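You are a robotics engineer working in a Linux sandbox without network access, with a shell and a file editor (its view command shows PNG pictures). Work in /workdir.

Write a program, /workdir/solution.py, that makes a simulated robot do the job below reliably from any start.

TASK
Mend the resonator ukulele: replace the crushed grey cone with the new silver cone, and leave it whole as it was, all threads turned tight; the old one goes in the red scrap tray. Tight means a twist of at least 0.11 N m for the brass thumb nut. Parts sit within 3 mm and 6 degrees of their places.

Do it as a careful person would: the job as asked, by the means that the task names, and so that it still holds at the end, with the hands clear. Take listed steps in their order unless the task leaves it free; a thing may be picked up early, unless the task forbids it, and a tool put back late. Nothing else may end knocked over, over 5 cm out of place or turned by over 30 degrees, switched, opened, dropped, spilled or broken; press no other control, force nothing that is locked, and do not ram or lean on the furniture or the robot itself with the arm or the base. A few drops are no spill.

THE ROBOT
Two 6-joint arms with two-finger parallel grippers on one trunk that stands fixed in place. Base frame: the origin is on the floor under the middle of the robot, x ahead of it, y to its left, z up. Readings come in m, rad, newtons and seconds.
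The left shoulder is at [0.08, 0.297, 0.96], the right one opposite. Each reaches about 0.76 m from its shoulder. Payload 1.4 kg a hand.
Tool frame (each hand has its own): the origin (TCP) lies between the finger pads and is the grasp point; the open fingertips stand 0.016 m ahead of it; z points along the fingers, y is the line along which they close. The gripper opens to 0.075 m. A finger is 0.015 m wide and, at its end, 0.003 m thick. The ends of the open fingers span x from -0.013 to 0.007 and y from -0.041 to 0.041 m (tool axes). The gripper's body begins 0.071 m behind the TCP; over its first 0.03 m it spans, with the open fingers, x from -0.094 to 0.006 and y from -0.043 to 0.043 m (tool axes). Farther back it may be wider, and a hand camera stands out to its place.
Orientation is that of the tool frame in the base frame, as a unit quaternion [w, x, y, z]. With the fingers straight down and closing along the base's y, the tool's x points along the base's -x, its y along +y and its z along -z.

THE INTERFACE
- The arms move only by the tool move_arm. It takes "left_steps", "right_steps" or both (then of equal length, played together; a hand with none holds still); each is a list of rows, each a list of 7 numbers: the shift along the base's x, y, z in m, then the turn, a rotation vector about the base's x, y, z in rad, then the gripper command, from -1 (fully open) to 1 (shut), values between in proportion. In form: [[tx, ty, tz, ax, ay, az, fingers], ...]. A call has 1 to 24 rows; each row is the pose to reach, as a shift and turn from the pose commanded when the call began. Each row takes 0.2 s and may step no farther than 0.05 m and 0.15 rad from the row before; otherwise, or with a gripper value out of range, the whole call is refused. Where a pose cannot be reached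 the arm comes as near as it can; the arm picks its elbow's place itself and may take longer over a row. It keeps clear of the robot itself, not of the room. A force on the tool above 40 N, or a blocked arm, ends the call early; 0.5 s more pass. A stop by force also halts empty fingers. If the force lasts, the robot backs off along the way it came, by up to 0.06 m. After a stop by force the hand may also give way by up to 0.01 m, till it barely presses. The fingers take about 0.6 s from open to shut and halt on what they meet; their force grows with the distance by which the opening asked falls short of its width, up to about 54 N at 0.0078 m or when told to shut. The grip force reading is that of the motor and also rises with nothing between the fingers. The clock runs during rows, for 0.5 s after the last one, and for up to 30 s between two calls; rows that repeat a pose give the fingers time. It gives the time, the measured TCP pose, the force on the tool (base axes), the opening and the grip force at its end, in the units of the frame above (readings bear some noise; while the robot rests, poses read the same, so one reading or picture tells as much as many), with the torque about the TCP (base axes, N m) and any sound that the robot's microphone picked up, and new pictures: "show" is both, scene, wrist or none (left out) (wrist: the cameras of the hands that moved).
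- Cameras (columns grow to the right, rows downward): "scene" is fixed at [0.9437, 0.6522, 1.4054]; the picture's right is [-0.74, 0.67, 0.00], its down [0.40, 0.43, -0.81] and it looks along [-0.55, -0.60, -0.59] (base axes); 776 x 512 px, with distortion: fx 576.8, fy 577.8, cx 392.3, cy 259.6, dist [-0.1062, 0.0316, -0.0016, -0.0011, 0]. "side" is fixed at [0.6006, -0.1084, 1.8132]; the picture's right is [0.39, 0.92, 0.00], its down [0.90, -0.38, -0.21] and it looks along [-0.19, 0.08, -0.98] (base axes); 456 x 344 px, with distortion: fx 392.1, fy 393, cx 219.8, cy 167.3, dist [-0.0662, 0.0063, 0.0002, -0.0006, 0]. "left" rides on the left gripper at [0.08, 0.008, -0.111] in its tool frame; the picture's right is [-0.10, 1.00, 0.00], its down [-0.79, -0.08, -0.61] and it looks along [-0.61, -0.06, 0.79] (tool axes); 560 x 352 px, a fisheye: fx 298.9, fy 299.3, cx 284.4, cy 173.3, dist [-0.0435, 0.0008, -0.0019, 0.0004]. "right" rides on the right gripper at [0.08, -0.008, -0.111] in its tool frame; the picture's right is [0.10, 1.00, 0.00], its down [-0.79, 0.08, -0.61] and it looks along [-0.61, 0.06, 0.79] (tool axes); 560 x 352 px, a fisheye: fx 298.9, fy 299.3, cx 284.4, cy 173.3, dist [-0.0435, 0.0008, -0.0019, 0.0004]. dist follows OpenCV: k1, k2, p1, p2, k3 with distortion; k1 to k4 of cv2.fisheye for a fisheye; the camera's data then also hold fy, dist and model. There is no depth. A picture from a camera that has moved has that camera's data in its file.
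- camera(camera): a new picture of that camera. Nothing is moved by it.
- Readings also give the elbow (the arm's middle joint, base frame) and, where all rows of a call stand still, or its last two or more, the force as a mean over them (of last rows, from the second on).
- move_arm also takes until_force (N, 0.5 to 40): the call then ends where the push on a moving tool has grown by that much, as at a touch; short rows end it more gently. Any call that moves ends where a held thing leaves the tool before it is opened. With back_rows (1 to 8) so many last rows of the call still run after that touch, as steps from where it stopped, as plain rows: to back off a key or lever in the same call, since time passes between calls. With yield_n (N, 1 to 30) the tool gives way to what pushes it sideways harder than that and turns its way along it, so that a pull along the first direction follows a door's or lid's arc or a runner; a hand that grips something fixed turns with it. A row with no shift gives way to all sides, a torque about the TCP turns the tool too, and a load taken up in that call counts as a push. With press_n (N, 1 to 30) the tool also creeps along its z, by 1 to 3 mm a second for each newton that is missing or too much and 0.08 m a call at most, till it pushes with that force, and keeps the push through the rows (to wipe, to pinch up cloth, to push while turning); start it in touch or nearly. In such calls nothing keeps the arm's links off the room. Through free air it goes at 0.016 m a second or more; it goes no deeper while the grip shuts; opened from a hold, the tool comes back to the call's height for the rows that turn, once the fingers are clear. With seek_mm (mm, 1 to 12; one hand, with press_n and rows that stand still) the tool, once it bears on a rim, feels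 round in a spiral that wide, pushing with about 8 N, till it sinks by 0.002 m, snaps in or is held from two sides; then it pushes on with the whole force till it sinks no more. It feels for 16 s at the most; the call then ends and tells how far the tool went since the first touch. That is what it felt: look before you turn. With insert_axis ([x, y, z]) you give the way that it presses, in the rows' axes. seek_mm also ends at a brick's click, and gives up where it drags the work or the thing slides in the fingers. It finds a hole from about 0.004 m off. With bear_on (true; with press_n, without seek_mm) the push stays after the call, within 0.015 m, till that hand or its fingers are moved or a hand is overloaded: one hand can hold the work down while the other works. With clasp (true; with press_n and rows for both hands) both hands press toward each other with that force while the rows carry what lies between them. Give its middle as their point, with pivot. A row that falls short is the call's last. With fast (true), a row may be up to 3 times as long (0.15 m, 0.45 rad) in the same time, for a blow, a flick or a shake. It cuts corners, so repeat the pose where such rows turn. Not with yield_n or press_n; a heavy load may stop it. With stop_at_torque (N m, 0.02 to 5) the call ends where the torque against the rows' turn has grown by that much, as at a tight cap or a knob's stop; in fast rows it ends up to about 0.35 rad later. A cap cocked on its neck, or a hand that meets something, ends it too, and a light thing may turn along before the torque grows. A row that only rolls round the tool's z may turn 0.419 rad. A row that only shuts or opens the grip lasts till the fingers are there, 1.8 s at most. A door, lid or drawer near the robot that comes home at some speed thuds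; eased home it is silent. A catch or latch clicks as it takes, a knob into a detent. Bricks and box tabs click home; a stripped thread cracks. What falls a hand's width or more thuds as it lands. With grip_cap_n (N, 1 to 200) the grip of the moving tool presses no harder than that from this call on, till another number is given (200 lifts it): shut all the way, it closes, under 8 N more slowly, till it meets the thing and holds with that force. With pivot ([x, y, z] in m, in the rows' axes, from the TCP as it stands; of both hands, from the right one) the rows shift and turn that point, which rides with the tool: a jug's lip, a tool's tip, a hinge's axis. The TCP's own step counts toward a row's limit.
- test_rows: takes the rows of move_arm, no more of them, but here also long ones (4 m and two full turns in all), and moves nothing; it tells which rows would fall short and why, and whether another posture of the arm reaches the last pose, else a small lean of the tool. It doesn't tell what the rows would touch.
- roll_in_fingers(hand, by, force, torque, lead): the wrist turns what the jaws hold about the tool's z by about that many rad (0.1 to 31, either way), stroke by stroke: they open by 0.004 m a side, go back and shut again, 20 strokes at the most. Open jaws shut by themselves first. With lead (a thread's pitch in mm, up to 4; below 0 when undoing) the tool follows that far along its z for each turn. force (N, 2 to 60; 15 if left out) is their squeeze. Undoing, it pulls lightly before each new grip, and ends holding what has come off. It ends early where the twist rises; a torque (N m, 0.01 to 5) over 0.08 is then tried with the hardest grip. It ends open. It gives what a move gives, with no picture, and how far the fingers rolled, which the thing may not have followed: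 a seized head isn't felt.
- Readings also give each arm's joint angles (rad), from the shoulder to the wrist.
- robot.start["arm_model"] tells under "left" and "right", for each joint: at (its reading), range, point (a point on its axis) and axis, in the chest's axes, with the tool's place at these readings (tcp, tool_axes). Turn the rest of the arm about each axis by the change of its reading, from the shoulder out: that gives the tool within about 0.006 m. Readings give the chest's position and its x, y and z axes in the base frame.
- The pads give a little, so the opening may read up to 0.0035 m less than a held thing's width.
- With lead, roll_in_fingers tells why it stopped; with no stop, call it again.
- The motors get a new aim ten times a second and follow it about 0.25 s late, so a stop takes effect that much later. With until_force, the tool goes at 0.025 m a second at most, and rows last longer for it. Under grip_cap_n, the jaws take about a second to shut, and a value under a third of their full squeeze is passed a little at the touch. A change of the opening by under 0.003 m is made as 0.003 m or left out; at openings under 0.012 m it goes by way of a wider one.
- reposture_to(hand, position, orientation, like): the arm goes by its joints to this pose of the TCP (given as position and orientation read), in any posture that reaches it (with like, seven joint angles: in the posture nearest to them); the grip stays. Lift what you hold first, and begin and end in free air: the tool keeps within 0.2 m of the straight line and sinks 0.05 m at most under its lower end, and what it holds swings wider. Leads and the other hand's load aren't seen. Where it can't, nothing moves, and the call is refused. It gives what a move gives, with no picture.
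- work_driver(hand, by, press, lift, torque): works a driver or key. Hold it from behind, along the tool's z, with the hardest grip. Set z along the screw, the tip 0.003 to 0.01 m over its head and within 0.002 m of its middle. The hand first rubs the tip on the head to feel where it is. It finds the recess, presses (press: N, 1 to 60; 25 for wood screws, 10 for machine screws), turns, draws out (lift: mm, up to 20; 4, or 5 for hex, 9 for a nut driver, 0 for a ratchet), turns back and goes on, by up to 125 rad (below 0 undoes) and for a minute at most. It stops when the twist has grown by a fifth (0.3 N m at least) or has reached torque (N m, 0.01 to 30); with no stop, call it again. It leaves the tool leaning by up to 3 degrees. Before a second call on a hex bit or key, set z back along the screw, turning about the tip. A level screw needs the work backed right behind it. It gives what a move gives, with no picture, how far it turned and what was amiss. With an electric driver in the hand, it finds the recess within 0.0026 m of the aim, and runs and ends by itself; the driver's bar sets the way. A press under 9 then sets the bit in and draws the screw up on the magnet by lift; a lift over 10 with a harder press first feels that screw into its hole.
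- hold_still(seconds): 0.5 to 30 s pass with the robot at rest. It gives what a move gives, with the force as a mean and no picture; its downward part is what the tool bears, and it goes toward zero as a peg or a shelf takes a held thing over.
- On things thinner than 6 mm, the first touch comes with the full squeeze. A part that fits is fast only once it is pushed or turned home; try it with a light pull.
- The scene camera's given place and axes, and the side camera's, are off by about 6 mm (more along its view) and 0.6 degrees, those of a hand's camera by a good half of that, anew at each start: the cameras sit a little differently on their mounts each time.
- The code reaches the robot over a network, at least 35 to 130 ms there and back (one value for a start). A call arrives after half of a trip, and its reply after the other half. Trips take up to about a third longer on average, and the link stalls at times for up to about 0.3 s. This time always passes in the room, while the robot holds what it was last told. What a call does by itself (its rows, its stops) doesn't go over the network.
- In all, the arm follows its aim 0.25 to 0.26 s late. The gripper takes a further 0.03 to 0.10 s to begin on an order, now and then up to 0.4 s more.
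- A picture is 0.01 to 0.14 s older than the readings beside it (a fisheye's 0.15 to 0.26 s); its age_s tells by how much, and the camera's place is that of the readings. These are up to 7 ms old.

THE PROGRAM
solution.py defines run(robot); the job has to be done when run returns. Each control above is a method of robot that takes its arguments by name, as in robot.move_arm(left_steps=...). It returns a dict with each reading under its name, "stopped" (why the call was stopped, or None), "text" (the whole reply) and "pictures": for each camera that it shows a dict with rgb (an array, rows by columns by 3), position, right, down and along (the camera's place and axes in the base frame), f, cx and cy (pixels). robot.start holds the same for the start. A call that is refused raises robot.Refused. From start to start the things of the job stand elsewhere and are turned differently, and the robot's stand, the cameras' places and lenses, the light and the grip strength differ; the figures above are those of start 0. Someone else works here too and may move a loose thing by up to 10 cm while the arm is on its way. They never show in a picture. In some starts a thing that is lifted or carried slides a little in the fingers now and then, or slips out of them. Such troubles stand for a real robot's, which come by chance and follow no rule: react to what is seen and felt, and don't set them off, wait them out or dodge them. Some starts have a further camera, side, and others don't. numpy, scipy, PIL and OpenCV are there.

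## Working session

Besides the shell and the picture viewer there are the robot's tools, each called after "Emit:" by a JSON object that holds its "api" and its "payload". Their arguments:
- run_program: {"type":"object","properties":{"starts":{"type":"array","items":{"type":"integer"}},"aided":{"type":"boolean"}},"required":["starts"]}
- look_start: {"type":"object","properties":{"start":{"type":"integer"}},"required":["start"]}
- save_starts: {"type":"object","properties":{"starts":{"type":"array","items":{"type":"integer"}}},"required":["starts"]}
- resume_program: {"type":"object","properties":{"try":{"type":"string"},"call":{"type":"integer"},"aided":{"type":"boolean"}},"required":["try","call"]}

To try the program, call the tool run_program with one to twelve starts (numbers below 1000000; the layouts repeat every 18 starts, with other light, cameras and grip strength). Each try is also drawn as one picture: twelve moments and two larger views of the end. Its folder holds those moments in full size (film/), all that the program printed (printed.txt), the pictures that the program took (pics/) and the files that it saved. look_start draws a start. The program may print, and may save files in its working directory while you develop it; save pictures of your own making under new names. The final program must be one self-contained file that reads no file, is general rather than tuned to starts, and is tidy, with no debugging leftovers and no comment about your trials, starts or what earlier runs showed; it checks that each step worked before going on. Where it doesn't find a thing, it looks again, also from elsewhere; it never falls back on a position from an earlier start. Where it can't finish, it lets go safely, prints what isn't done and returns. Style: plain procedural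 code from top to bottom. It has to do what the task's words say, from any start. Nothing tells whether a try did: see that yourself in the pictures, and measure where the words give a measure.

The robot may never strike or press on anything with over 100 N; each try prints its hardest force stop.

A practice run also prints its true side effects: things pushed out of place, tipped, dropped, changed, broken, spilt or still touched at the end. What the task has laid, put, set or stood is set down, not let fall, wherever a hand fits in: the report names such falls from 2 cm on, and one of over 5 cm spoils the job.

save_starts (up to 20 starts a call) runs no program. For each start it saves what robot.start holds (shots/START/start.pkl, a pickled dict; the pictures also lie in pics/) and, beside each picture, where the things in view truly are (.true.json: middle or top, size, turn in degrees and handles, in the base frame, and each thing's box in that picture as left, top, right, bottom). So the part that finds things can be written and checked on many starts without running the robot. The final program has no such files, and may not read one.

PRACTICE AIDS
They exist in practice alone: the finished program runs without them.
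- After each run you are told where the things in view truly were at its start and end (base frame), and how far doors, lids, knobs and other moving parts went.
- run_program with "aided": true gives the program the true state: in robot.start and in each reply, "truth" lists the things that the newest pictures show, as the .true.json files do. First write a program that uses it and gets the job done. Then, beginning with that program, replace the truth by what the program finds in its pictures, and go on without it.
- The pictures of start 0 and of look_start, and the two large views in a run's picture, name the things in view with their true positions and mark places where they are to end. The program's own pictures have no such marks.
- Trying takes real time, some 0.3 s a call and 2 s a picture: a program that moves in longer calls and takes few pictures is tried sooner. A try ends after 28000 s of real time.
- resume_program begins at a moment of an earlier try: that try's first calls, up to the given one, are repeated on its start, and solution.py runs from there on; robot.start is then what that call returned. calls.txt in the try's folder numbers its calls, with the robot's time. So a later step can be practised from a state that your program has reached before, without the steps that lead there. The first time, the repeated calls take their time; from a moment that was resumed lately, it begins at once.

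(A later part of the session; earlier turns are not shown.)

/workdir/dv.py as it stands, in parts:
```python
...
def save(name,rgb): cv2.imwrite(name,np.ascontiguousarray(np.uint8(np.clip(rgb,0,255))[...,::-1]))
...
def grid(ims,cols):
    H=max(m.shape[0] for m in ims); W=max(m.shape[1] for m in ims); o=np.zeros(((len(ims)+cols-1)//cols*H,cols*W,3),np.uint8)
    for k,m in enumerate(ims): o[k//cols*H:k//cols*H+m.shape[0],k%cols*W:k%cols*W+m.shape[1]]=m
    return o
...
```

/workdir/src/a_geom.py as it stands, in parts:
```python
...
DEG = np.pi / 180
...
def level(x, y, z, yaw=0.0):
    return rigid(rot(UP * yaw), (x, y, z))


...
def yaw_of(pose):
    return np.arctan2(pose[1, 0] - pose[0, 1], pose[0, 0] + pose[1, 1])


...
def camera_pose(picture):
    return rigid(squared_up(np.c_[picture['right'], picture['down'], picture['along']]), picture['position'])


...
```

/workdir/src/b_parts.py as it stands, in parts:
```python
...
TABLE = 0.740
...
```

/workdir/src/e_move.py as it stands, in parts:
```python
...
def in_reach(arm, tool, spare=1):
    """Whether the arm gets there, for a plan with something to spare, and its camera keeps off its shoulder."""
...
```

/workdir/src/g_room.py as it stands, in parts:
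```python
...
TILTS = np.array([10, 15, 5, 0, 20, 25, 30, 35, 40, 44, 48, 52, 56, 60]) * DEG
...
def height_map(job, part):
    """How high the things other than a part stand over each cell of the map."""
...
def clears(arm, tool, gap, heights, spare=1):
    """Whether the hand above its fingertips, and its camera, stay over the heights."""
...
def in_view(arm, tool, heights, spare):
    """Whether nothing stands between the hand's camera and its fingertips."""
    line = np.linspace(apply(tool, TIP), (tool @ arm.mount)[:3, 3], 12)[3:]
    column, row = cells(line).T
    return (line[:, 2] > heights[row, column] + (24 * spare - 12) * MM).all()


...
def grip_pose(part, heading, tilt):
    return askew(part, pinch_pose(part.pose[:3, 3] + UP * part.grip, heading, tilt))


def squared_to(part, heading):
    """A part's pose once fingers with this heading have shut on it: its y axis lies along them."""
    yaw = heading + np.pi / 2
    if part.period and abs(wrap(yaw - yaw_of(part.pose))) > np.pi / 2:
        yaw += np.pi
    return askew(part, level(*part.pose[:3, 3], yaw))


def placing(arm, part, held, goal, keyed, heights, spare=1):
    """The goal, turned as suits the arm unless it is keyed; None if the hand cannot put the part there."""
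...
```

Emit:
{"api": "run_program", "payload": {"starts": [186,187,188,189,190,191,192,193,194,195,196,197]}}

```text
start 186: the program ran to its end; ended at 1230 s after 485 calls; force stops 0; side effects: none; picture: runs/048_start186/film.png
truly, at the start (base frame, m): teal resonator ukulele body middle [0.422, 0.066, 0.774], turned -60.0 degrees; new silver cone middle [0.267, 0.285, 0.759], turned -45.0 degrees; round wooden bridge middle [0.403, 0.098, 0.813], turned -60.0 degrees; silver cover plate middle [0.403, 0.098, 0.813], turned -60.0 degrees; brass thumb nut middle [0.36, 0.172, 0.805], turned -60.0 degrees; brass thumb nut middle [0.487, 0.084, 0.805], turned -60.0 degrees; brass thumb nut middle [0.375, 0.018, 0.805], turned -60.0 degrees; crushed grey cone middle [0.403, 0.098, 0.792], turned -60.0 degrees; scrap top [0.629, -0.155, 0.744], turned -58.0 degrees; polishing cloth middle [0.329, 0.441, 0.76], its own corners [[0.363, 0.419, 0.741], [0.367, 0.508, 0.741], [0.385, 0.414, 0.765], [0.218, 0.379, 0.741]], 22% lying open; red scrap tray middle [0.629, -0.155, 0.754], turned -58.0 degrees; wax tin middle [0.493, 0.553, 0.76], turned -45.0 degrees
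truly, at the end (base frame, m): teal resonator ukulele body middle [0.422, 0.066, 0.774], turned -60.0 degrees; new silver cone middle [0.402, 0.098, 0.792], turned -35.0 degrees; round wooden bridge middle [0.402, 0.098, 0.813], turned -60.0 degrees; silver cover plate middle [0.404, 0.098, 0.813], turned -60.0 degrees; brass thumb nut middle [0.36, 0.172, 0.805], turned -23.0 degrees; brass thumb nut middle [0.487, 0.084, 0.805], turned 27.0 degrees; brass thumb nut middle [0.374, 0.018, 0.805], turned -21.0 degrees; crushed grey cone middle [0.624, -0.161, 0.762], turned -95.0 degrees; scrap top [0.629, -0.155, 0.744], turned -58.0 degrees; polishing cloth middle [0.328, 0.442, 0.759], its own corners [[0.363, 0.419, 0.741], [0.367, 0.508, 0.741], [0.384, 0.414, 0.763], [0.22, 0.41, 0.742]], 22% lying open; black tone knob middle [0.153, 0.608, 0.756], turned -45.0 degrees; knurled cap nut middle [0.198, 0.651, 0.754], turned -45.0 degrees; white spray cap middle [0.433, 0.613, 0.759], turned -45.0 degrees; knurled cap nut middle [0.24, 0.693, 0.754], turned -45.0 degrees; gold volume knob middle [0.112, 0.649, 0.756], turned -45.0 degrees; wax tin middle [0.493, 0.553, 0.76], turned -45.0 degrees

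start 187: the program ran to its end; ended at 1187 s after 480 calls; force stops 0; side effects: none; picture: runs/048_start187/film.png
truly, at the start (base frame, m): teal resonator ukulele body middle [0.556, 0.111, 0.774], turned -89.0 degrees; new silver cone middle [0.463, 0.346, 0.758], turned -93.0 degrees; round wooden bridge middle [0.556, 0.149, 0.813], turned -89.0 degrees; silver cover plate middle [0.556, 0.149, 0.813], turned -89.0 degrees; brass thumb nut middle [0.555, 0.234, 0.805], turned -89.0 degrees; brass thumb nut middle [0.621, 0.095, 0.805], turned -89.0 degrees; brass thumb nut middle [0.491, 0.094, 0.805], turned -89.0 degrees; crushed grey cone middle [0.556, 0.149, 0.792], turned -89.0 degrees; scrap top [0.416, -0.256, 0.744], turned -97.0 degrees; red scrap tray middle [0.416, -0.256, 0.754], turned -97.0 degrees; brass baseplate middle [0.6, -0.202, 0.747], turned -90.0 degrees; wound coil middle [0.685, -0.192, 0.746], turned -90.0 degrees
truly, at the end (base frame, m): teal resonator ukulele body middle [0.559, 0.112, 0.774], turned -90.0 degrees; new silver cone middle [0.558, 0.148, 0.792], turned -120.0 degrees; round wooden bridge middle [0.557, 0.148, 0.813], turned -89.0 degrees; silver cover plate middle [0.558, 0.149, 0.813], turned -90.0 degrees; brass thumb nut middle [0.559, 0.234, 0.805], turned 100.0 degrees; brass thumb nut middle [0.624, 0.094, 0.805], turned -162.0 degrees; brass thumb nut middle [0.494, 0.094, 0.805], turned -9.0 degrees; crushed grey cone middle [0.41, -0.252, 0.762], turned -131.0 degrees; scrap top [0.416, -0.256, 0.744], turned -97.0 degrees; red scrap tray middle [0.416, -0.256, 0.754], turned -97.0 degrees; steel pole piece middle [0.584, -0.491, 0.759], turned -90.0 degrees; steel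 pole piece middle [0.584, -0.525, 0.759], turned -90.0 degrees; steel pole piece middle [0.584, -0.559, 0.759], turned -90.0 degrees; steel pole piece middle [0.584, -0.593, 0.759], turned -90.0 degrees; pole block middle [0.602, -0.542, 0.747], turned -90.0 degrees; steel pole piece middle [0.62, -0.491, 0.759], turned -90.0 degrees

start 188: the program ran to its end; ended at 1111 s after 465 calls; force stops 0; side effects: none; picture: runs/048_start188/film.png
truly, at the start (base frame, m): teal resonator ukulele body middle [0.455, 0.149, 0.774], turned -126.0 degrees; new silver cone middle [0.34, 0.413, 0.759], turned -90.0 degrees; round wooden bridge middle [0.477, 0.179, 0.813], turned -126.0 degrees; silver cover plate middle [0.477, 0.179, 0.813], turned -126.0 degrees; brass thumb nut middle [0.526, 0.248, 0.805], turned -126.0 degrees; brass thumb nut middle [0.497, 0.097, 0.805], turned -126.0 degrees; brass thumb nut middle [0.392, 0.173, 0.805], turned -126.0 degrees; crushed grey cone middle [0.477, 0.179, 0.792], turned -126.0 degrees; scrap top [0.278, -0.208, 0.744], turned -78.0 degrees; red scrap tray middle [0.278, -0.208, 0.754], turned -78.0 degrees; brass baseplate middle [0.45, -0.152, 0.747], turned -90.0 degrees; wound coil middle [0.535, -0.142, 0.746], turned -90.0 degrees; wound coil middle [0.593, -0.142, 0.746], turned -90.0 degrees
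truly, at the end (base frame, m): teal resonator ukulele body middle [0.455, 0.148, 0.774], turned -126.0 degrees; new silver cone middle [0.477, 0.177, 0.792], turned -122.0 degrees; round wooden bridge middle [0.477, 0.177, 0.813], turned -127.0 degrees; silver cover plate middle [0.477, 0.177, 0.813], turned -127.0 degrees; brass thumb nut middle [0.528, 0.247, 0.805], turned -76.0 degrees; brass thumb nut middle [0.497, 0.096, 0.805], turned -46.0 degrees; brass thumb nut middle [0.201, 0.157, 0.744], turned 168.0 degrees; crushed grey cone middle [0.271, -0.203, 0.762], turned -175.0 degrees; scrap top [0.278, -0.208, 0.744], turned -78.0 degrees; steel pole piece middle [0.434, -0.441, 0.759], turned -90.0 degrees; steel pole piece middle [0.434, -0.475, 0.759], turned -90.0 degrees; steel pole piece middle [0.434, -0.509, 0.759], turned -90.0 degrees; steel pole piece middle [0.434, -0.543, 0.759], turned -90.0 degrees; pole block middle [0.452, -0.492, 0.747], turned -90.0 degrees; steel pole piece middle [0.47, -0.441, 0.759], turned -90.0 degrees; steel pole piece middle [0.47, -0.475, 0.759], turned -90.0 degrees
Stopped, as the thumb nut is no longer where it was. Not done: screw on thumb nut 3; draw the hands back

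start 189: the program ran to its end; ended at 1371 s after 531 calls; force stops 0; side effects: none; picture: runs/048_start189/film.png
truly, at the start (base frame, m): teal resonator ukulele body middle [0.482, 0.104, 0.774], turned -54.0 degrees; new silver cone middle [0.423, 0.374, 0.758], turned -82.0 degrees; round wooden bridge middle [0.46, 0.134, 0.813], turned -54.0 degrees; silver cover plate middle [0.46, 0.134, 0.813], turned -54.0 degrees; brass thumb nut middle [0.41, 0.203, 0.805], turned -54.0 degrees; brass thumb nut middle [0.545, 0.129, 0.805], turned -54.0 degrees; brass thumb nut middle [0.44, 0.052, 0.805], turned -54.0 degrees; crushed grey cone middle [0.46, 0.134, 0.792], turned -54.0 degrees; scrap top [0.423, -0.211, 0.744], turned -90.0 degrees; red scrap tray middle [0.423, -0.211, 0.754], turned -90.0 degrees
truly, at the end (base frame, m): teal resonator ukulele body middle [0.482, 0.103, 0.774], turned -53.0 degrees; new silver cone middle [0.459, 0.134, 0.792], turned -110.0 degrees; round wooden bridge middle [0.458, 0.133, 0.813], turned -53.0 degrees; silver cover plate middle [0.461, 0.133, 0.813], turned -53.0 degrees; brass thumb nut middle [0.409, 0.202, 0.805], turned 176.0 degrees; brass thumb nut middle [0.545, 0.128, 0.805], turned 171.0 degrees; brass thumb nut middle [0.44, 0.051, 0.805], turned -29.0 degrees; crushed grey cone middle [0.42, -0.216, 0.762], turned -89.0 degrees; scrap top [0.423, -0.211, 0.744], turned -90.0 degrees; red scrap tray middle [0.423, -0.211, 0.754], turned -90.0 degrees; steel pole piece middle [0.584, -0.491, 0.759], turned -90.0 degrees; steel pole piece middle [0.584, -0.525, 0.759], turned -90.0 degrees; steel pole piece middle [0.584, -0.559, 0.759], turned -90.0 degrees; steel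 pole piece middle [0.584, -0.593, 0.759], turned -90.0 degrees; pole block middle [0.602, -0.542, 0.747], turned -90.0 degrees; steel pole piece middle [0.62, -0.491, 0.759], turned -90.0 degrees

start 190: the program ran to its end; ended at 1123 s after 440 calls; force stops 0; side effects: none; picture: runs/048_start190/film.png
truly, at the start (base frame, m): teal resonator ukulele body middle [0.366, 0.102, 0.774], turned -74.0 degrees; new silver cone middle [0.325, 0.389, 0.758], turned -98.0 degrees; round wooden bridge middle [0.356, 0.138, 0.813], turned -74.0 degrees; silver cover plate middle [0.356, 0.138, 0.813], turned -74.0 degrees; brass thumb nut middle [0.332, 0.22, 0.805], turned -74.0 degrees; brass thumb nut middle [0.434, 0.104, 0.805], turned -74.0 degrees; brass thumb nut middle [0.309, 0.067, 0.805], turned -74.0 degrees; crushed grey cone middle [0.356, 0.138, 0.792], turned -74.0 degrees; scrap top [0.345, -0.202, 0.744], turned -89.0 degrees; red scrap tray middle [0.345, -0.202, 0.754], turned -89.0 degrees; brass baseplate middle [0.5, -0.202, 0.747], turned -90.0 degrees; polishing cloth middle [0.544, 0.43, 0.76], its own corners [[0.553, 0.39, 0.741], [0.618, 0.45, 0.741], [0.565, 0.371, 0.765], [0.422, 0.464, 0.741]], 22% lying open; wound coil middle [0.585, -0.192, 0.746], turned -90.0 degrees
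truly, at the end (base frame, m): teal resonator ukulele body middle [0.367, 0.101, 0.774], turned -74.0 degrees; new silver cone middle [0.356, 0.137, 0.792], turned -148.0 degrees; round wooden bridge middle [0.356, 0.137, 0.813], turned -74.0 degrees; silver cover plate middle [0.357, 0.137, 0.813], turned -74.0 degrees; brass thumb nut middle [0.332, 0.219, 0.805], turned -25.0 degrees; brass thumb nut middle [0.434, 0.103, 0.805], turned -20.0 degrees; brass thumb nut middle [0.309, 0.066, 0.805], turned -3.0 degrees; crushed grey cone middle [0.341, -0.205, 0.762], turned -107.0 degrees; scrap top [0.345, -0.202, 0.744], turned -89.0 degrees; steel pole piece middle [0.484, -0.491, 0.759], turned -90.0 degrees; steel pole piece middle [0.484, -0.525, 0.759], turned -90.0 degrees; steel pole piece middle [0.484, -0.559, 0.759], turned -90.0 degrees; steel pole piece middle [0.52, -0.491, 0.759], turned -90.0 degrees; steel pole piece middle [0.484, -0.593, 0.759], turned -90.0 degrees; pole block middle [0.502, -0.542, 0.747], turned -90.0 degrees; steel pole piece middle [0.52, -0.525, 0.759], turned -90.0 degrees

start 191: the program ran to its end; ended at 1148 s after 459 calls; force stops 0; side effects: none; picture: runs/048_start191/film.png
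truly, at the start (base frame, m): teal resonator ukulele body middle [0.446, 0.107, 0.774], turned -107.0 degrees; new silver cone middle [0.39, 0.363, 0.759], turned -90.0 degrees; round wooden bridge middle [0.457, 0.143, 0.813], turned -107.0 degrees; silver cover plate middle [0.457, 0.143, 0.813], turned -107.0 degrees; brass thumb nut middle [0.482, 0.225, 0.805], turned -107.0 degrees; brass thumb nut middle [0.503, 0.072, 0.805], turned -107.0 degrees; brass thumb nut middle [0.379, 0.11, 0.805], turned -107.0 degrees; crushed grey cone middle [0.457, 0.143, 0.792], turned -107.0 degrees; scrap top [0.346, -0.211, 0.744], turned -90.0 degrees; red scrap tray middle [0.346, -0.211, 0.754], turned -90.0 degrees; brass baseplate middle [0.5, -0.202, 0.747], turned -90.0 degrees; polishing cloth middle [0.544, 0.43, 0.76], its own corners [[0.553, 0.39, 0.741], [0.618, 0.45, 0.741], [0.565, 0.371, 0.765], [0.422, 0.464, 0.741]], 22% lying open; wound coil middle [0.585, -0.192, 0.746], turned -90.0 degrees
truly, at the end (base frame, m): teal resonator ukulele body middle [0.447, 0.106, 0.774], turned -107.0 degrees; new silver cone middle [0.459, 0.141, 0.792], turned -118.0 degrees; round wooden bridge middle [0.459, 0.141, 0.813], turned -106.0 degrees; silver cover plate middle [0.459, 0.141, 0.813], turned -107.0 degrees; brass thumb nut middle [0.484, 0.223, 0.805], turned -104.0 degrees; brass thumb nut middle [0.504, 0.07, 0.805], turned -100.0 degrees; brass thumb nut middle [0.38, 0.109, 0.805], turned -77.0 degrees; crushed grey cone middle [0.341, -0.208, 0.762], turned -147.0 degrees; scrap top [0.346, -0.211, 0.744], turned -90.0 degrees; steel pole piece middle [0.484, -0.491, 0.759], turned -90.0 degrees; steel pole piece middle [0.484, -0.525,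 0.759], turned -90.0 degrees; steel pole piece middle [0.484, -0.559, 0.759], turned -90.0 degrees; red scrap tray middle [0.346, -0.211, 0.754], turned -90.0 degrees; steel pole piece middle [0.52, -0.491, 0.759], turned -90.0 degrees; pole block middle [0.502, -0.542, 0.747], turned -90.0 degrees; steel pole piece middle [0.484, -0.593, 0.759], turned -90.0 degrees

start 192: the program ran to its end; ended at 932 s after 369 calls; force stops 0; side effects: none; picture: runs/048_start192/film.png
truly, at the start (base frame, m): teal resonator ukulele body middle [0.451, 0.112, 0.774], turned -55.0 degrees; new silver cone middle [0.238, 0.243, 0.759], turned -45.0 degrees; round wooden bridge middle [0.429, 0.143, 0.813], turned -55.0 degrees; silver cover plate middle [0.429, 0.143, 0.813], turned -55.0 degrees; brass thumb nut middle [0.38, 0.212, 0.805], turned -55.0 degrees; brass thumb nut middle [0.514, 0.135, 0.805], turned -55.0 degrees; brass thumb nut middle [0.408, 0.06, 0.805], turned -55.0 degrees; crushed grey cone middle [0.429, 0.143, 0.792], turned -55.0 degrees; scrap top [0.593, -0.19, 0.744], turned -60.0 degrees; polishing cloth middle [0.293, 0.406, 0.76], its own corners [[0.328, 0.383, 0.741], [0.331, 0.473, 0.741], [0.35, 0.379, 0.765], [0.182, 0.344, 0.741]], 22% lying open; wax tin middle [0.458, 0.518, 0.76], turned -45.0 degrees; white spray cap middle [0.398, 0.578, 0.759], turned -45.0 degrees; red scrap tray middle [0.593, -0.19, 0.754], turned -60.0 degrees; lemon oil middle [0.521, 0.575, 0.778], turned -45.0 degrees; black tone knob middle [0.117, 0.573, 0.756], turned -45.0 degrees
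truly, at the end (base frame, m): teal resonator ukulele body middle [0.452, 0.111, 0.774], turned -55.0 degrees; new silver cone middle [0.431, 0.143, 0.792], turned 11.0 degrees; round wooden bridge middle [0.295, 0.145, 0.748], turned -127.0 degrees; silver cover plate middle [0.502, 0.348, 0.755], turned -83.0 degrees; brass thumb nut middle [0.375, 0.344, 0.744], turned 29.0 degrees; brass thumb nut middle [0.365, -0.032, 0.744], turned 177.0 degrees; brass thumb nut middle [0.335, -0.008, 0.744], turned 87.0 degrees; crushed grey cone middle [0.584, -0.195, 0.762], turned -92.0 degrees; scrap top [0.593, -0.19, 0.744], turned -60.0 degrees; polishing cloth middle [0.293, 0.406, 0.76], its own corners [[0.328, 0.383, 0.741], [0.331, 0.473, 0.741], [0.35, 0.379, 0.765], [0.183, 0.345, 0.741]], 22% lying open; white spray cap middle [0.398, 0.578, 0.759], turned -45.0 degrees; wax tin middle [0.458, 0.518, 0.76], turned -45.0 degrees; black tone knob middle [0.117, 0.573, 0.756], turned -45.0 degrees; knurled cap nut middle [0.163, 0.615, 0.754], turned -45.0 degrees; knurled cap nut middle [0.205, 0.658, 0.754], turned -45.0 degrees; polish spray middle [0.458, 0.638, 0.791], turned -45.0 degrees
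Stopped, as the bridge cannot be taken where it is to go. Not done: put the bridge back; put the cover plate back; screw on thumb nut 1; screw on thumb nut 2; screw on thumb nut 3; draw the hands back

start 193: the program ran to its end; ended at 1170 s after 472 calls; force stops 0; side effects: none; picture: runs/048_start193/film.png
truly, at the start (base frame, m): teal resonator ukulele body middle [0.484, 0.053, 0.774], turned -54.0 degrees; new silver cone middle [0.324, 0.266, 0.758], turned -46.0 degrees; round wooden bridge middle [0.462, 0.083, 0.813], turned -54.0 degrees; silver cover plate middle [0.462, 0.083, 0.813], turned -54.0 degrees; brass thumb nut middle [0.413, 0.152, 0.805], turned -54.0 degrees; brass thumb nut middle [0.547, 0.077, 0.805], turned -54.0 degrees; brass thumb nut middle [0.441, 0.001, 0.805], turned -54.0 degrees; crushed grey cone middle [0.462, 0.083, 0.792], turned -54.0 degrees; scrap top [0.757, -0.21, 0.744], turned -35.0 degrees; polishing cloth middle [0.399, 0.441, 0.76], its own corners [[0.434, 0.419, 0.741], [0.437, 0.508, 0.741], [0.456, 0.414, 0.765], [0.289, 0.379, 0.741]], 22% lying open
truly, at the end (base frame, m): teal resonator ukulele body middle [0.484, 0.053, 0.774], turned -54.0 degrees; new silver cone middle [0.462, 0.084, 0.792], turned -68.0 degrees; round wooden bridge middle [0.462, 0.085, 0.813], turned -54.0 degrees; silver cover plate middle [0.463, 0.083, 0.813], turned -54.0 degrees; brass thumb nut middle [0.412, 0.151, 0.805], turned 172.0 degrees; brass thumb nut middle [0.547, 0.077, 0.805], turned 169.0 degrees; brass thumb nut middle [0.442, 0.0, 0.805], turned -30.0 degrees; crushed grey cone middle [0.755, -0.208, 0.762], turned -90.0 degrees; scrap top [0.757, -0.21, 0.744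], turned -35.0 degrees; polishing cloth middle [0.399, 0.441, 0.76], its own corners [[0.434, 0.419, 0.741], [0.437, 0.508, 0.741], [0.457, 0.416, 0.764], [0.289, 0.379, 0.741]], 22% lying open; black tone knob middle [0.223, 0.608, 0.756], turned -45.0 degrees; knurled cap nut middle [0.269, 0.651, 0.754], turned -45.0 degrees; gold volume knob middle [0.182, 0.649, 0.756], turned -45.0 degrees; brass thumbwheel middle [0.226, 0.693, 0.757], turned -45.0 degrees; knurled cap nut middle [0.311, 0.693, 0.754], turned -45.0 degrees; gold volume knob middle [0.141, 0.69, 0.756], turned -45.0 degrees

start 194: the program ran to its end; ended at 1137 s after 459 calls; force stops 0; side effects: none; picture: runs/048_start194/film.png
truly, at the start (base frame, m): teal resonator ukulele body middle [0.479, 0.128, 0.774], turned -91.0 degrees; new silver cone middle [0.49, 0.363, 0.759], turned -90.0 degrees; round wooden bridge middle [0.48, 0.166, 0.813], turned -91.0 degrees; silver cover plate middle [0.48, 0.165, 0.813], turned -91.0 degrees; brass thumb nut middle [0.481, 0.25, 0.805], turned -91.0 degrees; brass thumb nut middle [0.544, 0.11, 0.805], turned -91.0 degrees; brass thumb nut middle [0.414, 0.112, 0.805], turned -91.0 degrees; crushed grey cone middle [0.48, 0.166, 0.792], turned -91.0 degrees; scrap top [0.448, -0.287, 0.744], turned -88.0 degrees; red scrap tray middle [0.448, -0.287, 0.754], turned -88.0 degrees; brass baseplate middle [0.6, -0.202, 0.747], turned -90.0 degrees
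truly, at the end (base frame, m): teal resonator ukulele body middle [0.479, 0.128, 0.774], turned -91.0 degrees; new silver cone middle [0.479, 0.166, 0.792], turned -118.0 degrees; round wooden bridge middle [0.479, 0.166, 0.813], turned -90.0 degrees; silver cover plate middle [0.48, 0.165, 0.813], turned -91.0 degrees; brass thumb nut middle [0.481, 0.25, 0.805], turned -95.0 degrees; brass thumb nut middle [0.544, 0.11, 0.805], turned -96.0 degrees; brass thumb nut middle [0.414, 0.112, 0.805], turned -68.0 degrees; crushed grey cone middle [0.442, -0.294, 0.762], turned -138.0 degrees; scrap top [0.448, -0.287, 0.744], turned -88.0 degrees; red scrap tray middle [0.448, -0.287, 0.754], turned -88.0 degrees; steel pole piece middle [0.584, -0.491, 0.759], turned -90.0 degrees; steel pole piece middle [0.584, -0.525, 0.759], turned -90.0 degrees; steel pole piece middle [0.584, -0.559, 0.759], turned -90.0 degrees; steel pole piece middle [0.584, -0.593, 0.759], turned -90.0 degrees; pole block middle [0.602, -0.542, 0.747], turned -90.0 degrees; steel pole piece middle [0.62, -0.491, 0.759], turned -90.0 degrees

start 195: the program ran to its end; ended at 1300 s after 519 calls; force stops 0; side effects: none; picture: runs/048_start195/film.png
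truly, at the start (base frame, m): teal resonator ukulele body middle [0.445, 0.1, 0.774], turned -63.0 degrees; new silver cone middle [0.49, 0.363, 0.759], turned -90.0 degrees; round wooden bridge middle [0.428, 0.134, 0.813], turned -63.0 degrees; silver cover plate middle [0.428, 0.134, 0.813], turned -63.0 degrees; brass thumb nut middle [0.39, 0.21, 0.805], turned -63.0 degrees; brass thumb nut middle [0.511, 0.114, 0.805], turned -63.0 degrees; brass thumb nut middle [0.394, 0.056, 0.805], turned -63.0 degrees; crushed grey cone middle [0.428, 0.134, 0.792], turned -63.0 degrees; scrap top [0.452, -0.234, 0.744], turned -92.0 degrees; red scrap tray middle [0.452, -0.234, 0.754], turned -92.0 degrees; polishing cloth middle [0.644, 0.43, 0.76], its own corners [[0.653, 0.39, 0.741], [0.718, 0.45, 0.741], [0.665, 0.371, 0.765], [0.522, 0.464, 0.741]], 22% lying open; brass baseplate middle [0.6, -0.202, 0.747], turned -90.0 degrees
truly, at the end (base frame, m): teal resonator ukulele body middle [0.444, 0.099, 0.774], turned -63.0 degrees; new silver cone middle [0.427, 0.131, 0.792], turned -124.0 degrees; round wooden bridge middle [0.427, 0.131, 0.813], turned -63.0 degrees; silver cover plate middle [0.426, 0.132, 0.813], turned -63.0 degrees; brass thumb nut middle [0.388, 0.208, 0.805], turned 156.0 degrees; brass thumb nut middle [0.509, 0.113, 0.805], turned 157.0 degrees; brass thumb nut middle [0.393, 0.054, 0.805], turned -83.0 degrees; crushed grey cone middle [0.452, -0.239, 0.762], turned -102.0 degrees; scrap top [0.453, -0.234, 0.744], turned -92.0 degrees; red scrap tray middle [0.453, -0.234, 0.754], turned -92.0 degrees; steel pole piece middle [0.584, -0.491, 0.759], turned -90.0 degrees; steel pole piece middle [0.584, -0.525, 0.759], turned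 -90.0 degrees; steel pole piece middle [0.584, -0.559, 0.759], turned -90.0 degrees; steel pole piece middle [0.584, -0.593, 0.759], turned -90.0 degrees; pole block middle [0.602, -0.542, 0.747], turned -90.0 degrees; steel pole piece middle [0.62, -0.491, 0.759], turned -90.0 degrees

start 196: the program ran to its end; ended at 1152 s after 472 calls; force stops 0; side effects: none; picture: runs/048_start196/film.png
truly, at the start (base frame, m): teal resonator ukulele body middle [0.527, 0.084, 0.774], turned -99.0 degrees; new silver cone middle [0.256, 0.408, 0.758], turned -109.0 degrees; round wooden bridge middle [0.533, 0.121, 0.813], turned -99.0 degrees; silver cover plate middle [0.533, 0.121, 0.813], turned -99.0 degrees; brass thumb nut middle [0.545, 0.205, 0.805], turned -99.0 degrees; brass thumb nut middle [0.589, 0.057, 0.805], turned -99.0 degrees; brass thumb nut middle [0.46, 0.077, 0.805], turned -99.0 degrees; crushed grey cone middle [0.533, 0.121, 0.792], turned -99.0 degrees; scrap top [0.301, -0.193, 0.744], turned -88.0 degrees; red scrap tray middle [0.301, -0.193, 0.754], turned -88.0 degrees; brass baseplate middle [0.45, -0.152, 0.747], turned -90.0 degrees; polishing cloth middle [0.494, 0.48, 0.76], its own corners [[0.503, 0.44, 0.741], [0.568, 0.5, 0.741], [0.515, 0.421, 0.765], [0.372, 0.514, 0.741]], 22% lying open; wound coil middle [0.535, -0.142, 0.746], turned -90.0 degrees; wound coil middle [0.593, -0.142, 0.746], turned -90.0 degrees
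truly, at the end (base frame, m): teal resonator ukulele body middle [0.53, 0.083, 0.774], turned -99.0 degrees; new silver cone middle [0.536, 0.12, 0.792], turned 166.0 degrees; round wooden bridge middle [0.536, 0.121, 0.813], turned -98.0 degrees; silver cover plate middle [0.536, 0.12, 0.813], turned -98.0 degrees; brass thumb nut middle [0.549, 0.204, 0.805], turned -72.0 degrees; brass thumb nut middle [0.592, 0.056, 0.805], turned -28.0 degrees; brass thumb nut middle [0.463, 0.076, 0.805], turned -70.0 degrees; crushed grey cone middle [0.295, -0.188, 0.762], turned -141.0 degrees; scrap top [0.301, -0.193, 0.744], turned -88.0 degrees; steel pole piece middle [0.434, -0.441, 0.759], turned -90.0 degrees; steel pole piece middle [0.434, -0.475, 0.759], turned -90.0 degrees; steel pole piece middle [0.434, -0.509, 0.759], turned -90.0 degrees; steel pole piece middle [0.434, -0.543, 0.759], turned -90.0 degrees; pole block middle [0.452, -0.492, 0.747], turned -90.0 degrees; steel pole piece middle [0.47, -0.441, 0.759], turned -90.0 degrees; steel pole piece middle [0.47, -0.475, 0.759], turned -90.0 degrees

start 197: the program ran to its end; ended at 1164 s after 458 calls; force stops 0; side effects: none; picture: runs/048_start197/film.png
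truly, at the start (base frame, m): teal resonator ukulele body middle [0.406, 0.127, 0.774], turned -19.0 degrees; new silver cone middle [0.231, 0.32, 0.759], turned -45.0 degrees; round wooden bridge middle [0.371, 0.139, 0.813], turned -19.0 degrees; silver cover plate middle [0.371, 0.139, 0.813], turned -19.0 degrees; brass thumb nut middle [0.291, 0.168, 0.805], turned -19.0 degrees; brass thumb nut middle [0.444, 0.182, 0.805], turned -19.0 degrees; brass thumb nut middle [0.401, 0.06, 0.805], turned -19.0 degrees; crushed grey cone middle [0.371, 0.139, 0.792], turned -19.0 degrees; scrap top [0.578, -0.113, 0.744], turned -41.0 degrees; polishing cloth middle [0.293, 0.476, 0.76], its own corners [[0.328, 0.454, 0.741], [0.331, 0.543, 0.741], [0.35, 0.45, 0.765], [0.182, 0.414, 0.741]], 22% lying open; red scrap tray middle [0.578, -0.113, 0.754], turned -41.0 degrees; wax tin middle [0.458, 0.589, 0.76], turned -45.0 degrees
truly, at the end (base frame, m): teal resonator ukulele body middle [0.406, 0.126, 0.774], turned -20.0 degrees; new silver cone middle [0.372, 0.139, 0.792], turned -158.0 degrees; round wooden bridge middle [0.371, 0.139, 0.813], turned -19.0 degrees; silver cover plate middle [0.372, 0.139, 0.813], turned -20.0 degrees; brass thumb nut middle [0.291, 0.167, 0.805], turned -117.0 degrees; brass thumb nut middle [0.444, 0.182, 0.805], turned 168.0 degrees; brass thumb nut middle [0.401, 0.059, 0.805], turned 48.0 degrees; crushed grey cone middle [0.569, -0.116, 0.762], turned -54.0 degrees; scrap top [0.578, -0.113, 0.744], turned -41.0 degrees; polishing cloth middle [0.293, 0.475, 0.76], its own corners [[0.328, 0.454, 0.741], [0.331, 0.543, 0.741], [0.351, 0.45, 0.762], [0.184, 0.408, 0.741]], 22% lying open; wax tin middle [0.458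, 0.589, 0.76], turned -45.0 degrees; white spray cap middle [0.398, 0.649, 0.759], turned -45.0 degrees; black tone knob middle [0.117, 0.643, 0.756], turned -45.0 degrees; knurled cap nut middle [0.163, 0.686, 0.754], turned -45.0 degrees; knurled cap nut middle [0.205, 0.728, 0.754], turned -45.0 degrees; gold volume knob middle [0.076, 0.684, 0.756], turned -45.0 degrees
```

```bash
cd /workdir; ls runs/048_start188 runs/048_start188/pics | tail -32 | tr '\n' ' '; echo; tail -50 runs/048_start188/calls.txt | cut -c1-130 | awk 'NR%3==0'; ls runs/048_start192/pics | tail -70 | tr '\n' ' '
```

```text
490_scene.json 490_scene.png 491_side.json 491_side.png 492_left.json 492_left.png 493_left.json 493_left.png 494_left.json 494_left.png 500_left.json 500_left.png 501_left.json 501_left.png 502_left.json 502_left.png 504_left.json 504_left.png 505_left.json 505_left.png 506_left.json 506_left.png 507_scene.json 507_scene.png 508_side.json 508_side.png 509_left.json 509_left.png 510_left.json 510_left.png 511_left.json 511_left.png 
418 1020.7 s camera
421 1026.6 s move_arm
424 1031.2 s camera
427 1036.7 s move_arm
430 1042.5 s move_arm
433 1047.1 s move_arm
436 1056.2 s move_arm
439 1062.2 s move_arm
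442 1065.2 s move_arm
445 1071.4 s move_arm
448 1076.8 s move_arm
451 1082.8 s move_arm
454 1091.4 s move_arm
457 1095.9 s camera
460 1102.0 s move_arm
463 1108.6 s move_arm
361_left.json 361_left.png 362_scene.json 362_scene.png 363_side.json 363_side.png 364_left.json 364_left.png 365_left.json 365_left.png 371_left.json 371_left.png 372_left.json 372_left.png 373_left.json 373_left.png 375_left.json 375_left.png 376_left.json 376_left.png 377_left.json 377_left.png 378_scene.json 378_scene.png 379_side.json 379_side.png 380_left.json 380_left.png 381_left.json 381_left.png 387_left.json 387_left.png 388_left.json 388_left.png 389_left.json 389_left.png 391_left.json 391_left.png 392_left.json 392_left.png 393_left.json 393_left.png 394_scene.json 394_scene.png 395_side.json 395_side.png 396_left.json 396_left.png 397_left.json 397_left.png 403_left.json 403_left.png 404_left.json 404_left.png 405_left.json 405_left.png 407_left.json 407_left.png 408_left.json 408_left.png 409_left.json 409_left.png 410_scene.json 410_scene.png 411_side.json 411_side.png 412_left.json 412_left.png 413_left.json 413_left.png 
```

View /workdir/runs/048_start188/film.png

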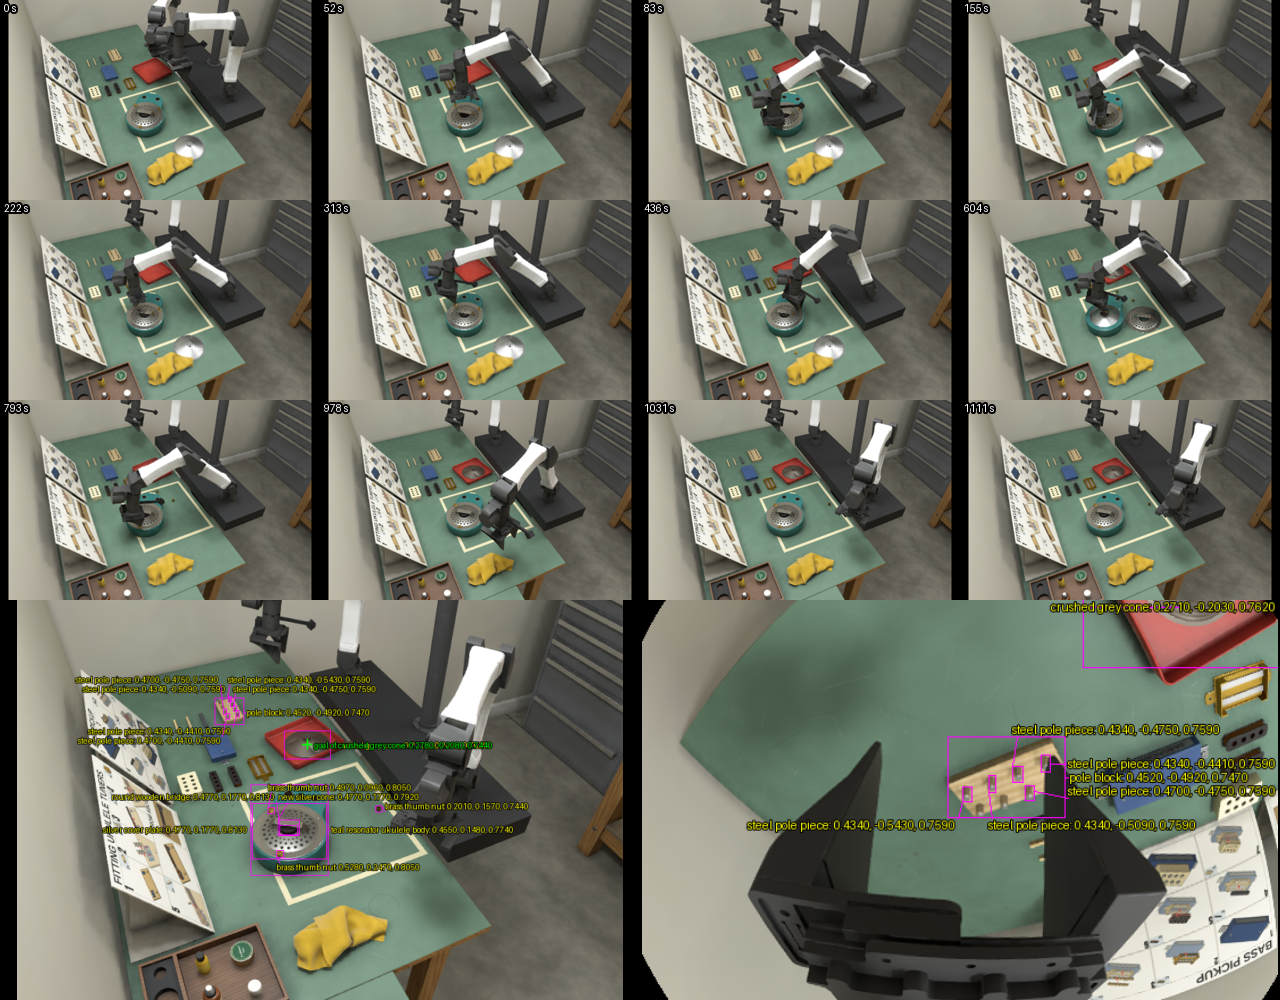

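View /workdir/runs/048_start192/film.png

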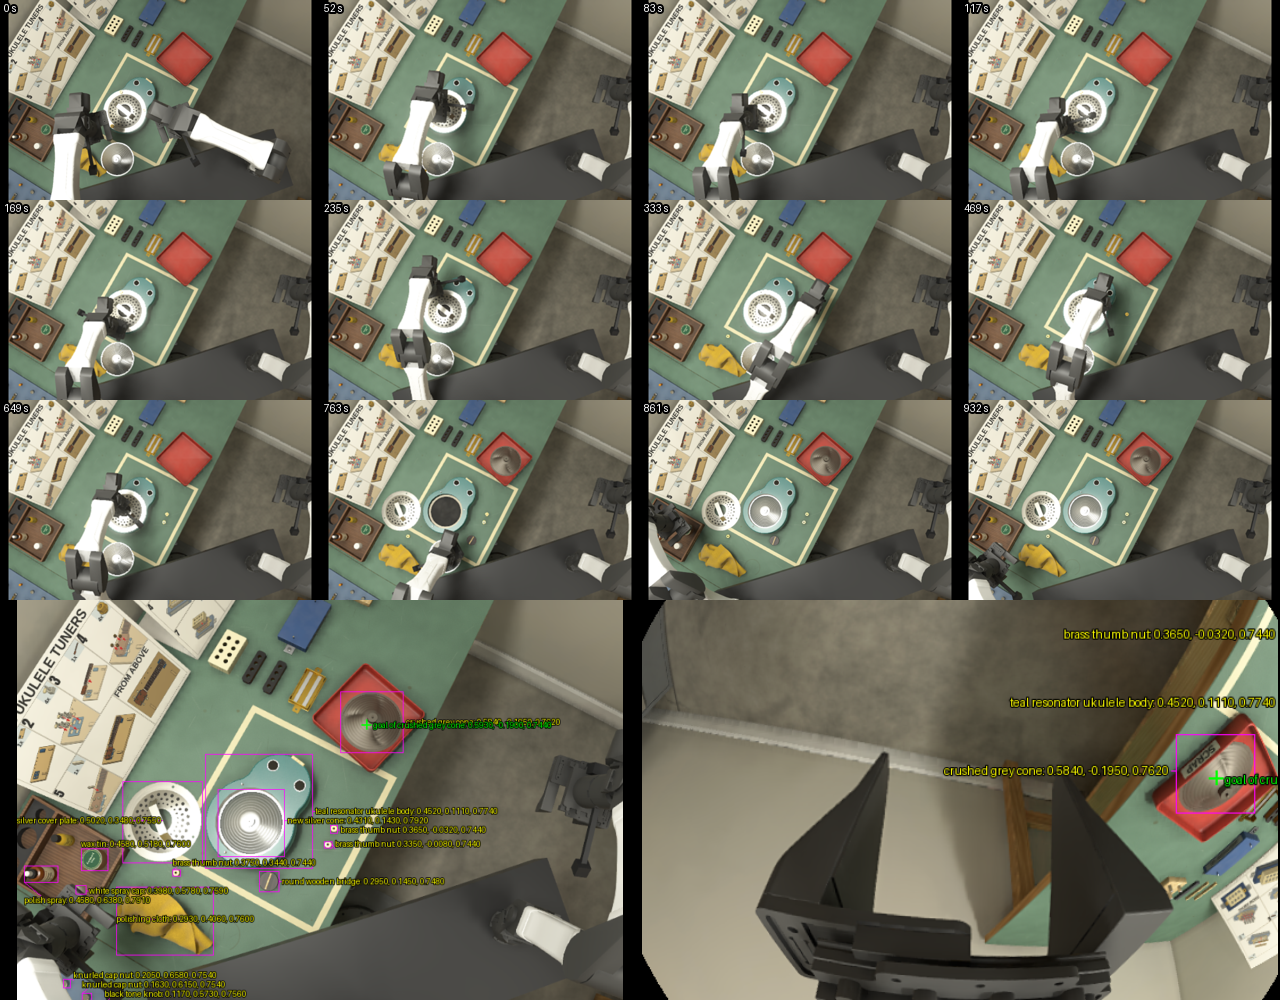

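```bash
cd /workdir && python3 - <<'EOF'
from dv import *
ims=[]
for r,ns in (('048_start188',(509,510,511)),('048_start192',(396,397,413))):
    for n in ns:
        im=cv2.imread(f'runs/{r}/pics/{n}_left.png')[...,::-1].copy(); j=json.load(open(f'runs/{r}/pics/{n}_left.json'))
        print(r,n,np.round(j['position'],3),np.round(j['along'],2))
        cv2.putText(im,f'{r} {n}',(5,15),0,0.5,(255,0,255)); ims.append(im)
save('v/a.png',grid(ims,3))
EOF
ls -d runs/04[345]_start* | tr '\n' ' '; ls runs/048_start188/pics | grep png | grep -v right | tail -100 | sed 's/_left.png//; s/.png//' | tr '\n' ' '
```

```text
048_start188 509 [0.377 0.222 0.981] [ 0.65 -0.29 -0.7 ]
048_start188 510 [0.284 0.172 0.982] [ 0.54 -0.46 -0.7 ]
048_start188 511 [0.297 0.165 0.943] [ 0.54 -0.46 -0.7 ]
048_start192 396 [0.327 0.193 0.977] [ 0.67 -0.38 -0.64]
048_start192 397 [0.193 0.217 0.98 ] [ 0.58 -0.5  -0.64]
048_start192 413 [0.192 0.217 0.98 ] [ 0.59 -0.5  -0.63]
runs/043_start54 runs/043_start55 runs/043_start57 runs/043_start58 runs/043_start61 runs/043_start63 runs/043_start64 runs/043_start66 runs/043_start67 runs/043_start69 runs/043_start70 runs/043_start71 runs/044_start72 runs/044_start73 runs/044_start76 runs/044_start77 runs/044_start79 runs/044_start81 runs/044_start82 runs/044_start84 runs/044_start85 runs/044_start86 runs/044_start87 runs/044_start88 runs/045_start101 runs/045_start104 runs/045_start105 runs/045_start106 runs/045_start107 runs/045_start90 runs/045_start91 runs/045_start92 runs/045_start93 runs/045_start96 runs/045_start97 runs/045_start98 287 288 289 293 294 296 297 298 299 300 301 304 305 306 310 311 313 314 315 316 317 318 319 320 322 323 325 326 367 369 370 374 375 377 378 379 380 381 382 383 384 385 386 388 390 431 432 433 439 440 441 443 444 445 446_scene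 447_side 448 449 450 452_scene 453_side 454 455 461 462 463 465 466 467 468_scene 469_side 470 471 472 474_scene 475_side 476 477 483 484 485 487 488 489 490_scene 491_side 492 493 494 500 501 502 504 505 506 507_scene 508_side 509 510 511 
```

View /workdir/v/a.png

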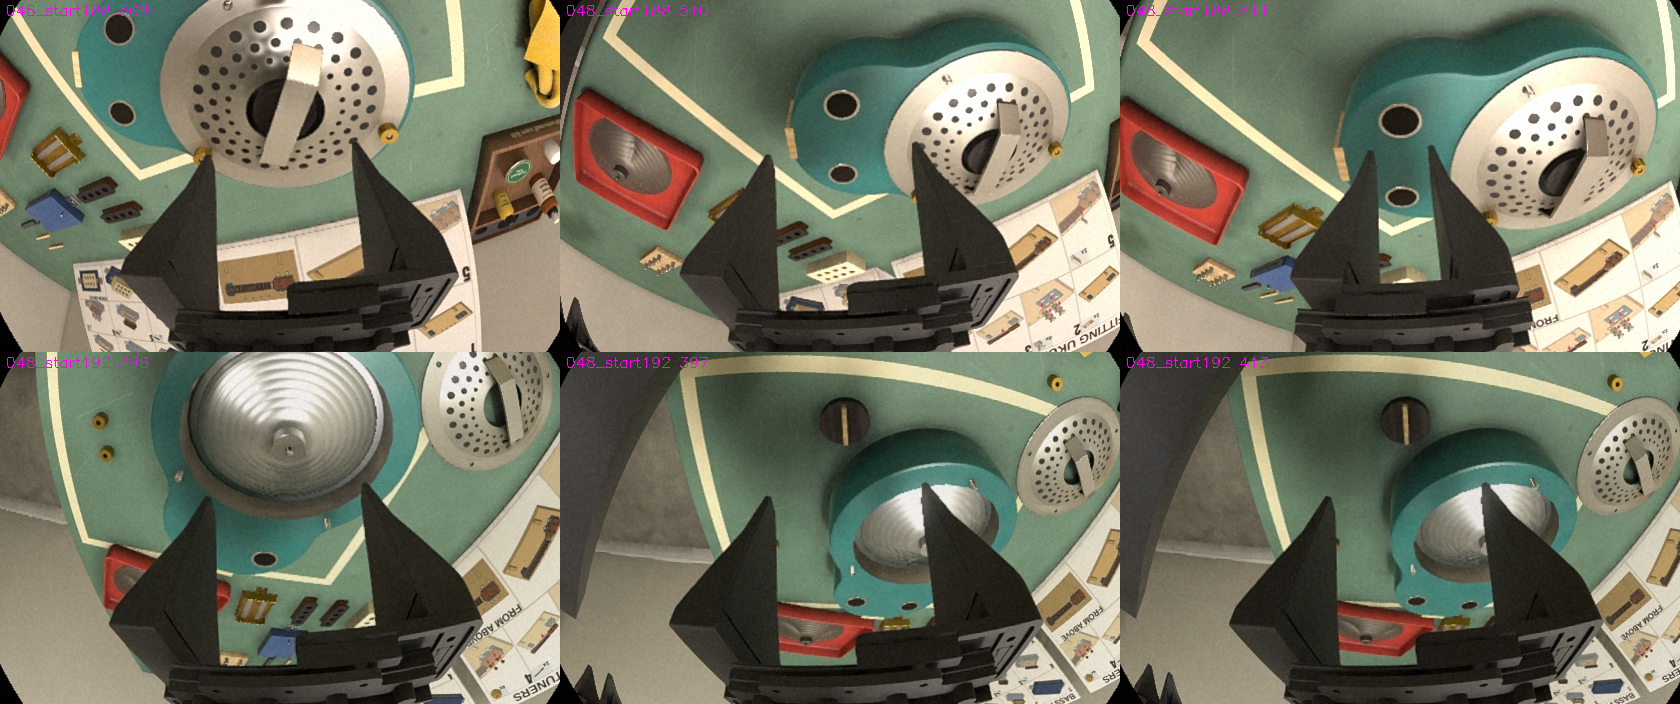

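```bash
cd /workdir && python3 - <<'EOF'
from dv import *
ims=[]
r='048_start188'
for n in (432,433,439,440,441,443,444,445,448,449,450,454):
    im=cv2.imread(f'runs/{r}/pics/{n}_left.png')[...,::-1].copy(); j=json.load(open(f'runs/{r}/pics/{n}_left.json'))
    print(r,n,np.round(j['position'],3),np.round(j['along'],2))
    cv2.putText(im,f'{n}',(5,15),0,0.5,(255,0,255)); ims.append(im)
save('v/a.png',grid(ims,3))
EOF
cat > t72.py <<'EOF'
import dv
from dv import *
call,job=pickle.load(open('runs/044_start84/step08.pkl','rb')); arm=job.left; b=job.bridge
print(b.pose[:3,3],yaw_of(b.pose)/DEG,job.body.pose[:3,3])
for x,y,yaw in ((0.295,0.145,-127),(0.297,0.145,-127),(0.299,0.145,-127),(0.301,0.145,-127)):
    b.pose=level(x,y,TABLE,yaw*DEG); H=height_map(job,b); h=yaw*DEG+np.pi/2
    print(x)
    for spare in (1,0.5,0):
        print('  ',spare,' '.join('%d:%s%s%s%s'%(round(t/DEG),*['-c'[int(clears(arm,grip_pose(b,h,t),0.016,H,spare))],'-r'[int(in_reach(arm,grip_pose(b,h,t),spare))],'-v'[int(in_view(arm,grip_pose(b,h,t),H,spare))],'-P'[placing(arm,b,inv(grip_pose(b,h,t))@squared_to(b,h),job.body.pose@b.seat,True,H,spare) is not None]]) for t in np.sort(TILTS)[:9]))
EOF
python3 t72.py
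```

```text
048_start188 432 [0.193 0.186 0.983] [ 0.45 -0.56 -0.7 ]
048_start188 433 [0.211 0.169 0.881] [ 0.44 -0.56 -0.7 ]
048_start188 439 [0.467 0.322 1.049] [-0.16  0.56 -0.81]
048_start188 440 [0.424 0.115 1.049] [ 0.15  0.56 -0.82]
048_start188 441 [ 0.284 -0.043  1.049] [ 0.41  0.41 -0.82]
048_start188 443 [0.463 0.152 1.04 ] [-0.45 -0.46 -0.76]
048_start188 444 [0.481 0.375 1.04 ] [-0.16 -0.62 -0.77]
048_start188 445 [0.387 0.576 1.04 ] [ 0.17 -0.62 -0.76]
048_start188 448 [0.379 0.222 0.982] [ 0.65 -0.29 -0.7 ]
048_start188 449 [0.194 0.187 0.983] [ 0.44 -0.56 -0.7 ]
048_start188 450 [0.184 0.195 1.063] [ 0.44 -0.56 -0.7 ]
048_start188 454 [0.124 0.202 0.985] [ 0.62 -0.34 -0.71]
[0.261 0.067 0.741] -138.6219346071322 [0.418 0.145 0.799]
0.295
   1 0:-rvP 5:-rvP 10:-rvP 15:-rvP 20:-rvP 25:-rvP 30:-rvP 35:-rvP 40:-rvP
   0.5 0:-rvP 5:-rvP 10:-rvP 15:-rvP 20:-rvP 25:-rvP 30:-rvP 35:-rvP 40:-rvP
   0 0:-rvP 5:-rvP 10:-rvP 15:-rvP 20:-rvP 25:-rvP 30:-rvP 35:-rvP 40:-rvP
0.297
   1 0:-rvP 5:-rvP 10:-rvP 15:-rvP 20:-rvP 25:-rvP 30:-rvP 35:-rvP 40:-rvP
   0.5 0:-rvP 5:-rvP 10:-rvP 15:-rvP 20:-rvP 25:-rvP 30:-rvP 35:-rvP 40:-rvP
   0 0:-rvP 5:-rvP 10:-rvP 15:-rvP 20:-rvP 25:-rvP 30:-rvP 35:-rvP 40:-rvP
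0.299
   1 0:-rvP 5:-rvP 10:-rvP 15:-rvP 20:-rvP 25:-rvP 30:-rvP 35:-rvP 40:-rvP
   0.5 0:-rvP 5:-rvP 10:-rvP 15:-rvP 20:-rvP 25:-rvP 30:-rvP 35:-rvP 40:-rvP
   0 0:-rvP 5:-rvP 10:-rvP 15:-rvP 20:-rvP 25:-rvP 30:-rvP 35:-rvP 40:-rvP
0.301
   1 0:-rvP 5:-rvP 10:-rvP 15:-rvP 20:-rvP 25:-rvP 30:-rvP 35:-rvP 40:-rvP
   0.5 0:-rvP 5:-rvP 10:-rvP 15:-rvP 20:-rvP 25:-rvP 30:-rvP 35:-rvP 40:-rvP
   0 0:-rvP 5:-rvP 10:-rvP 15:-rvP 20:-rvP 25:-rvP 30:-rvP 35:-rvP 40:-rvP
```

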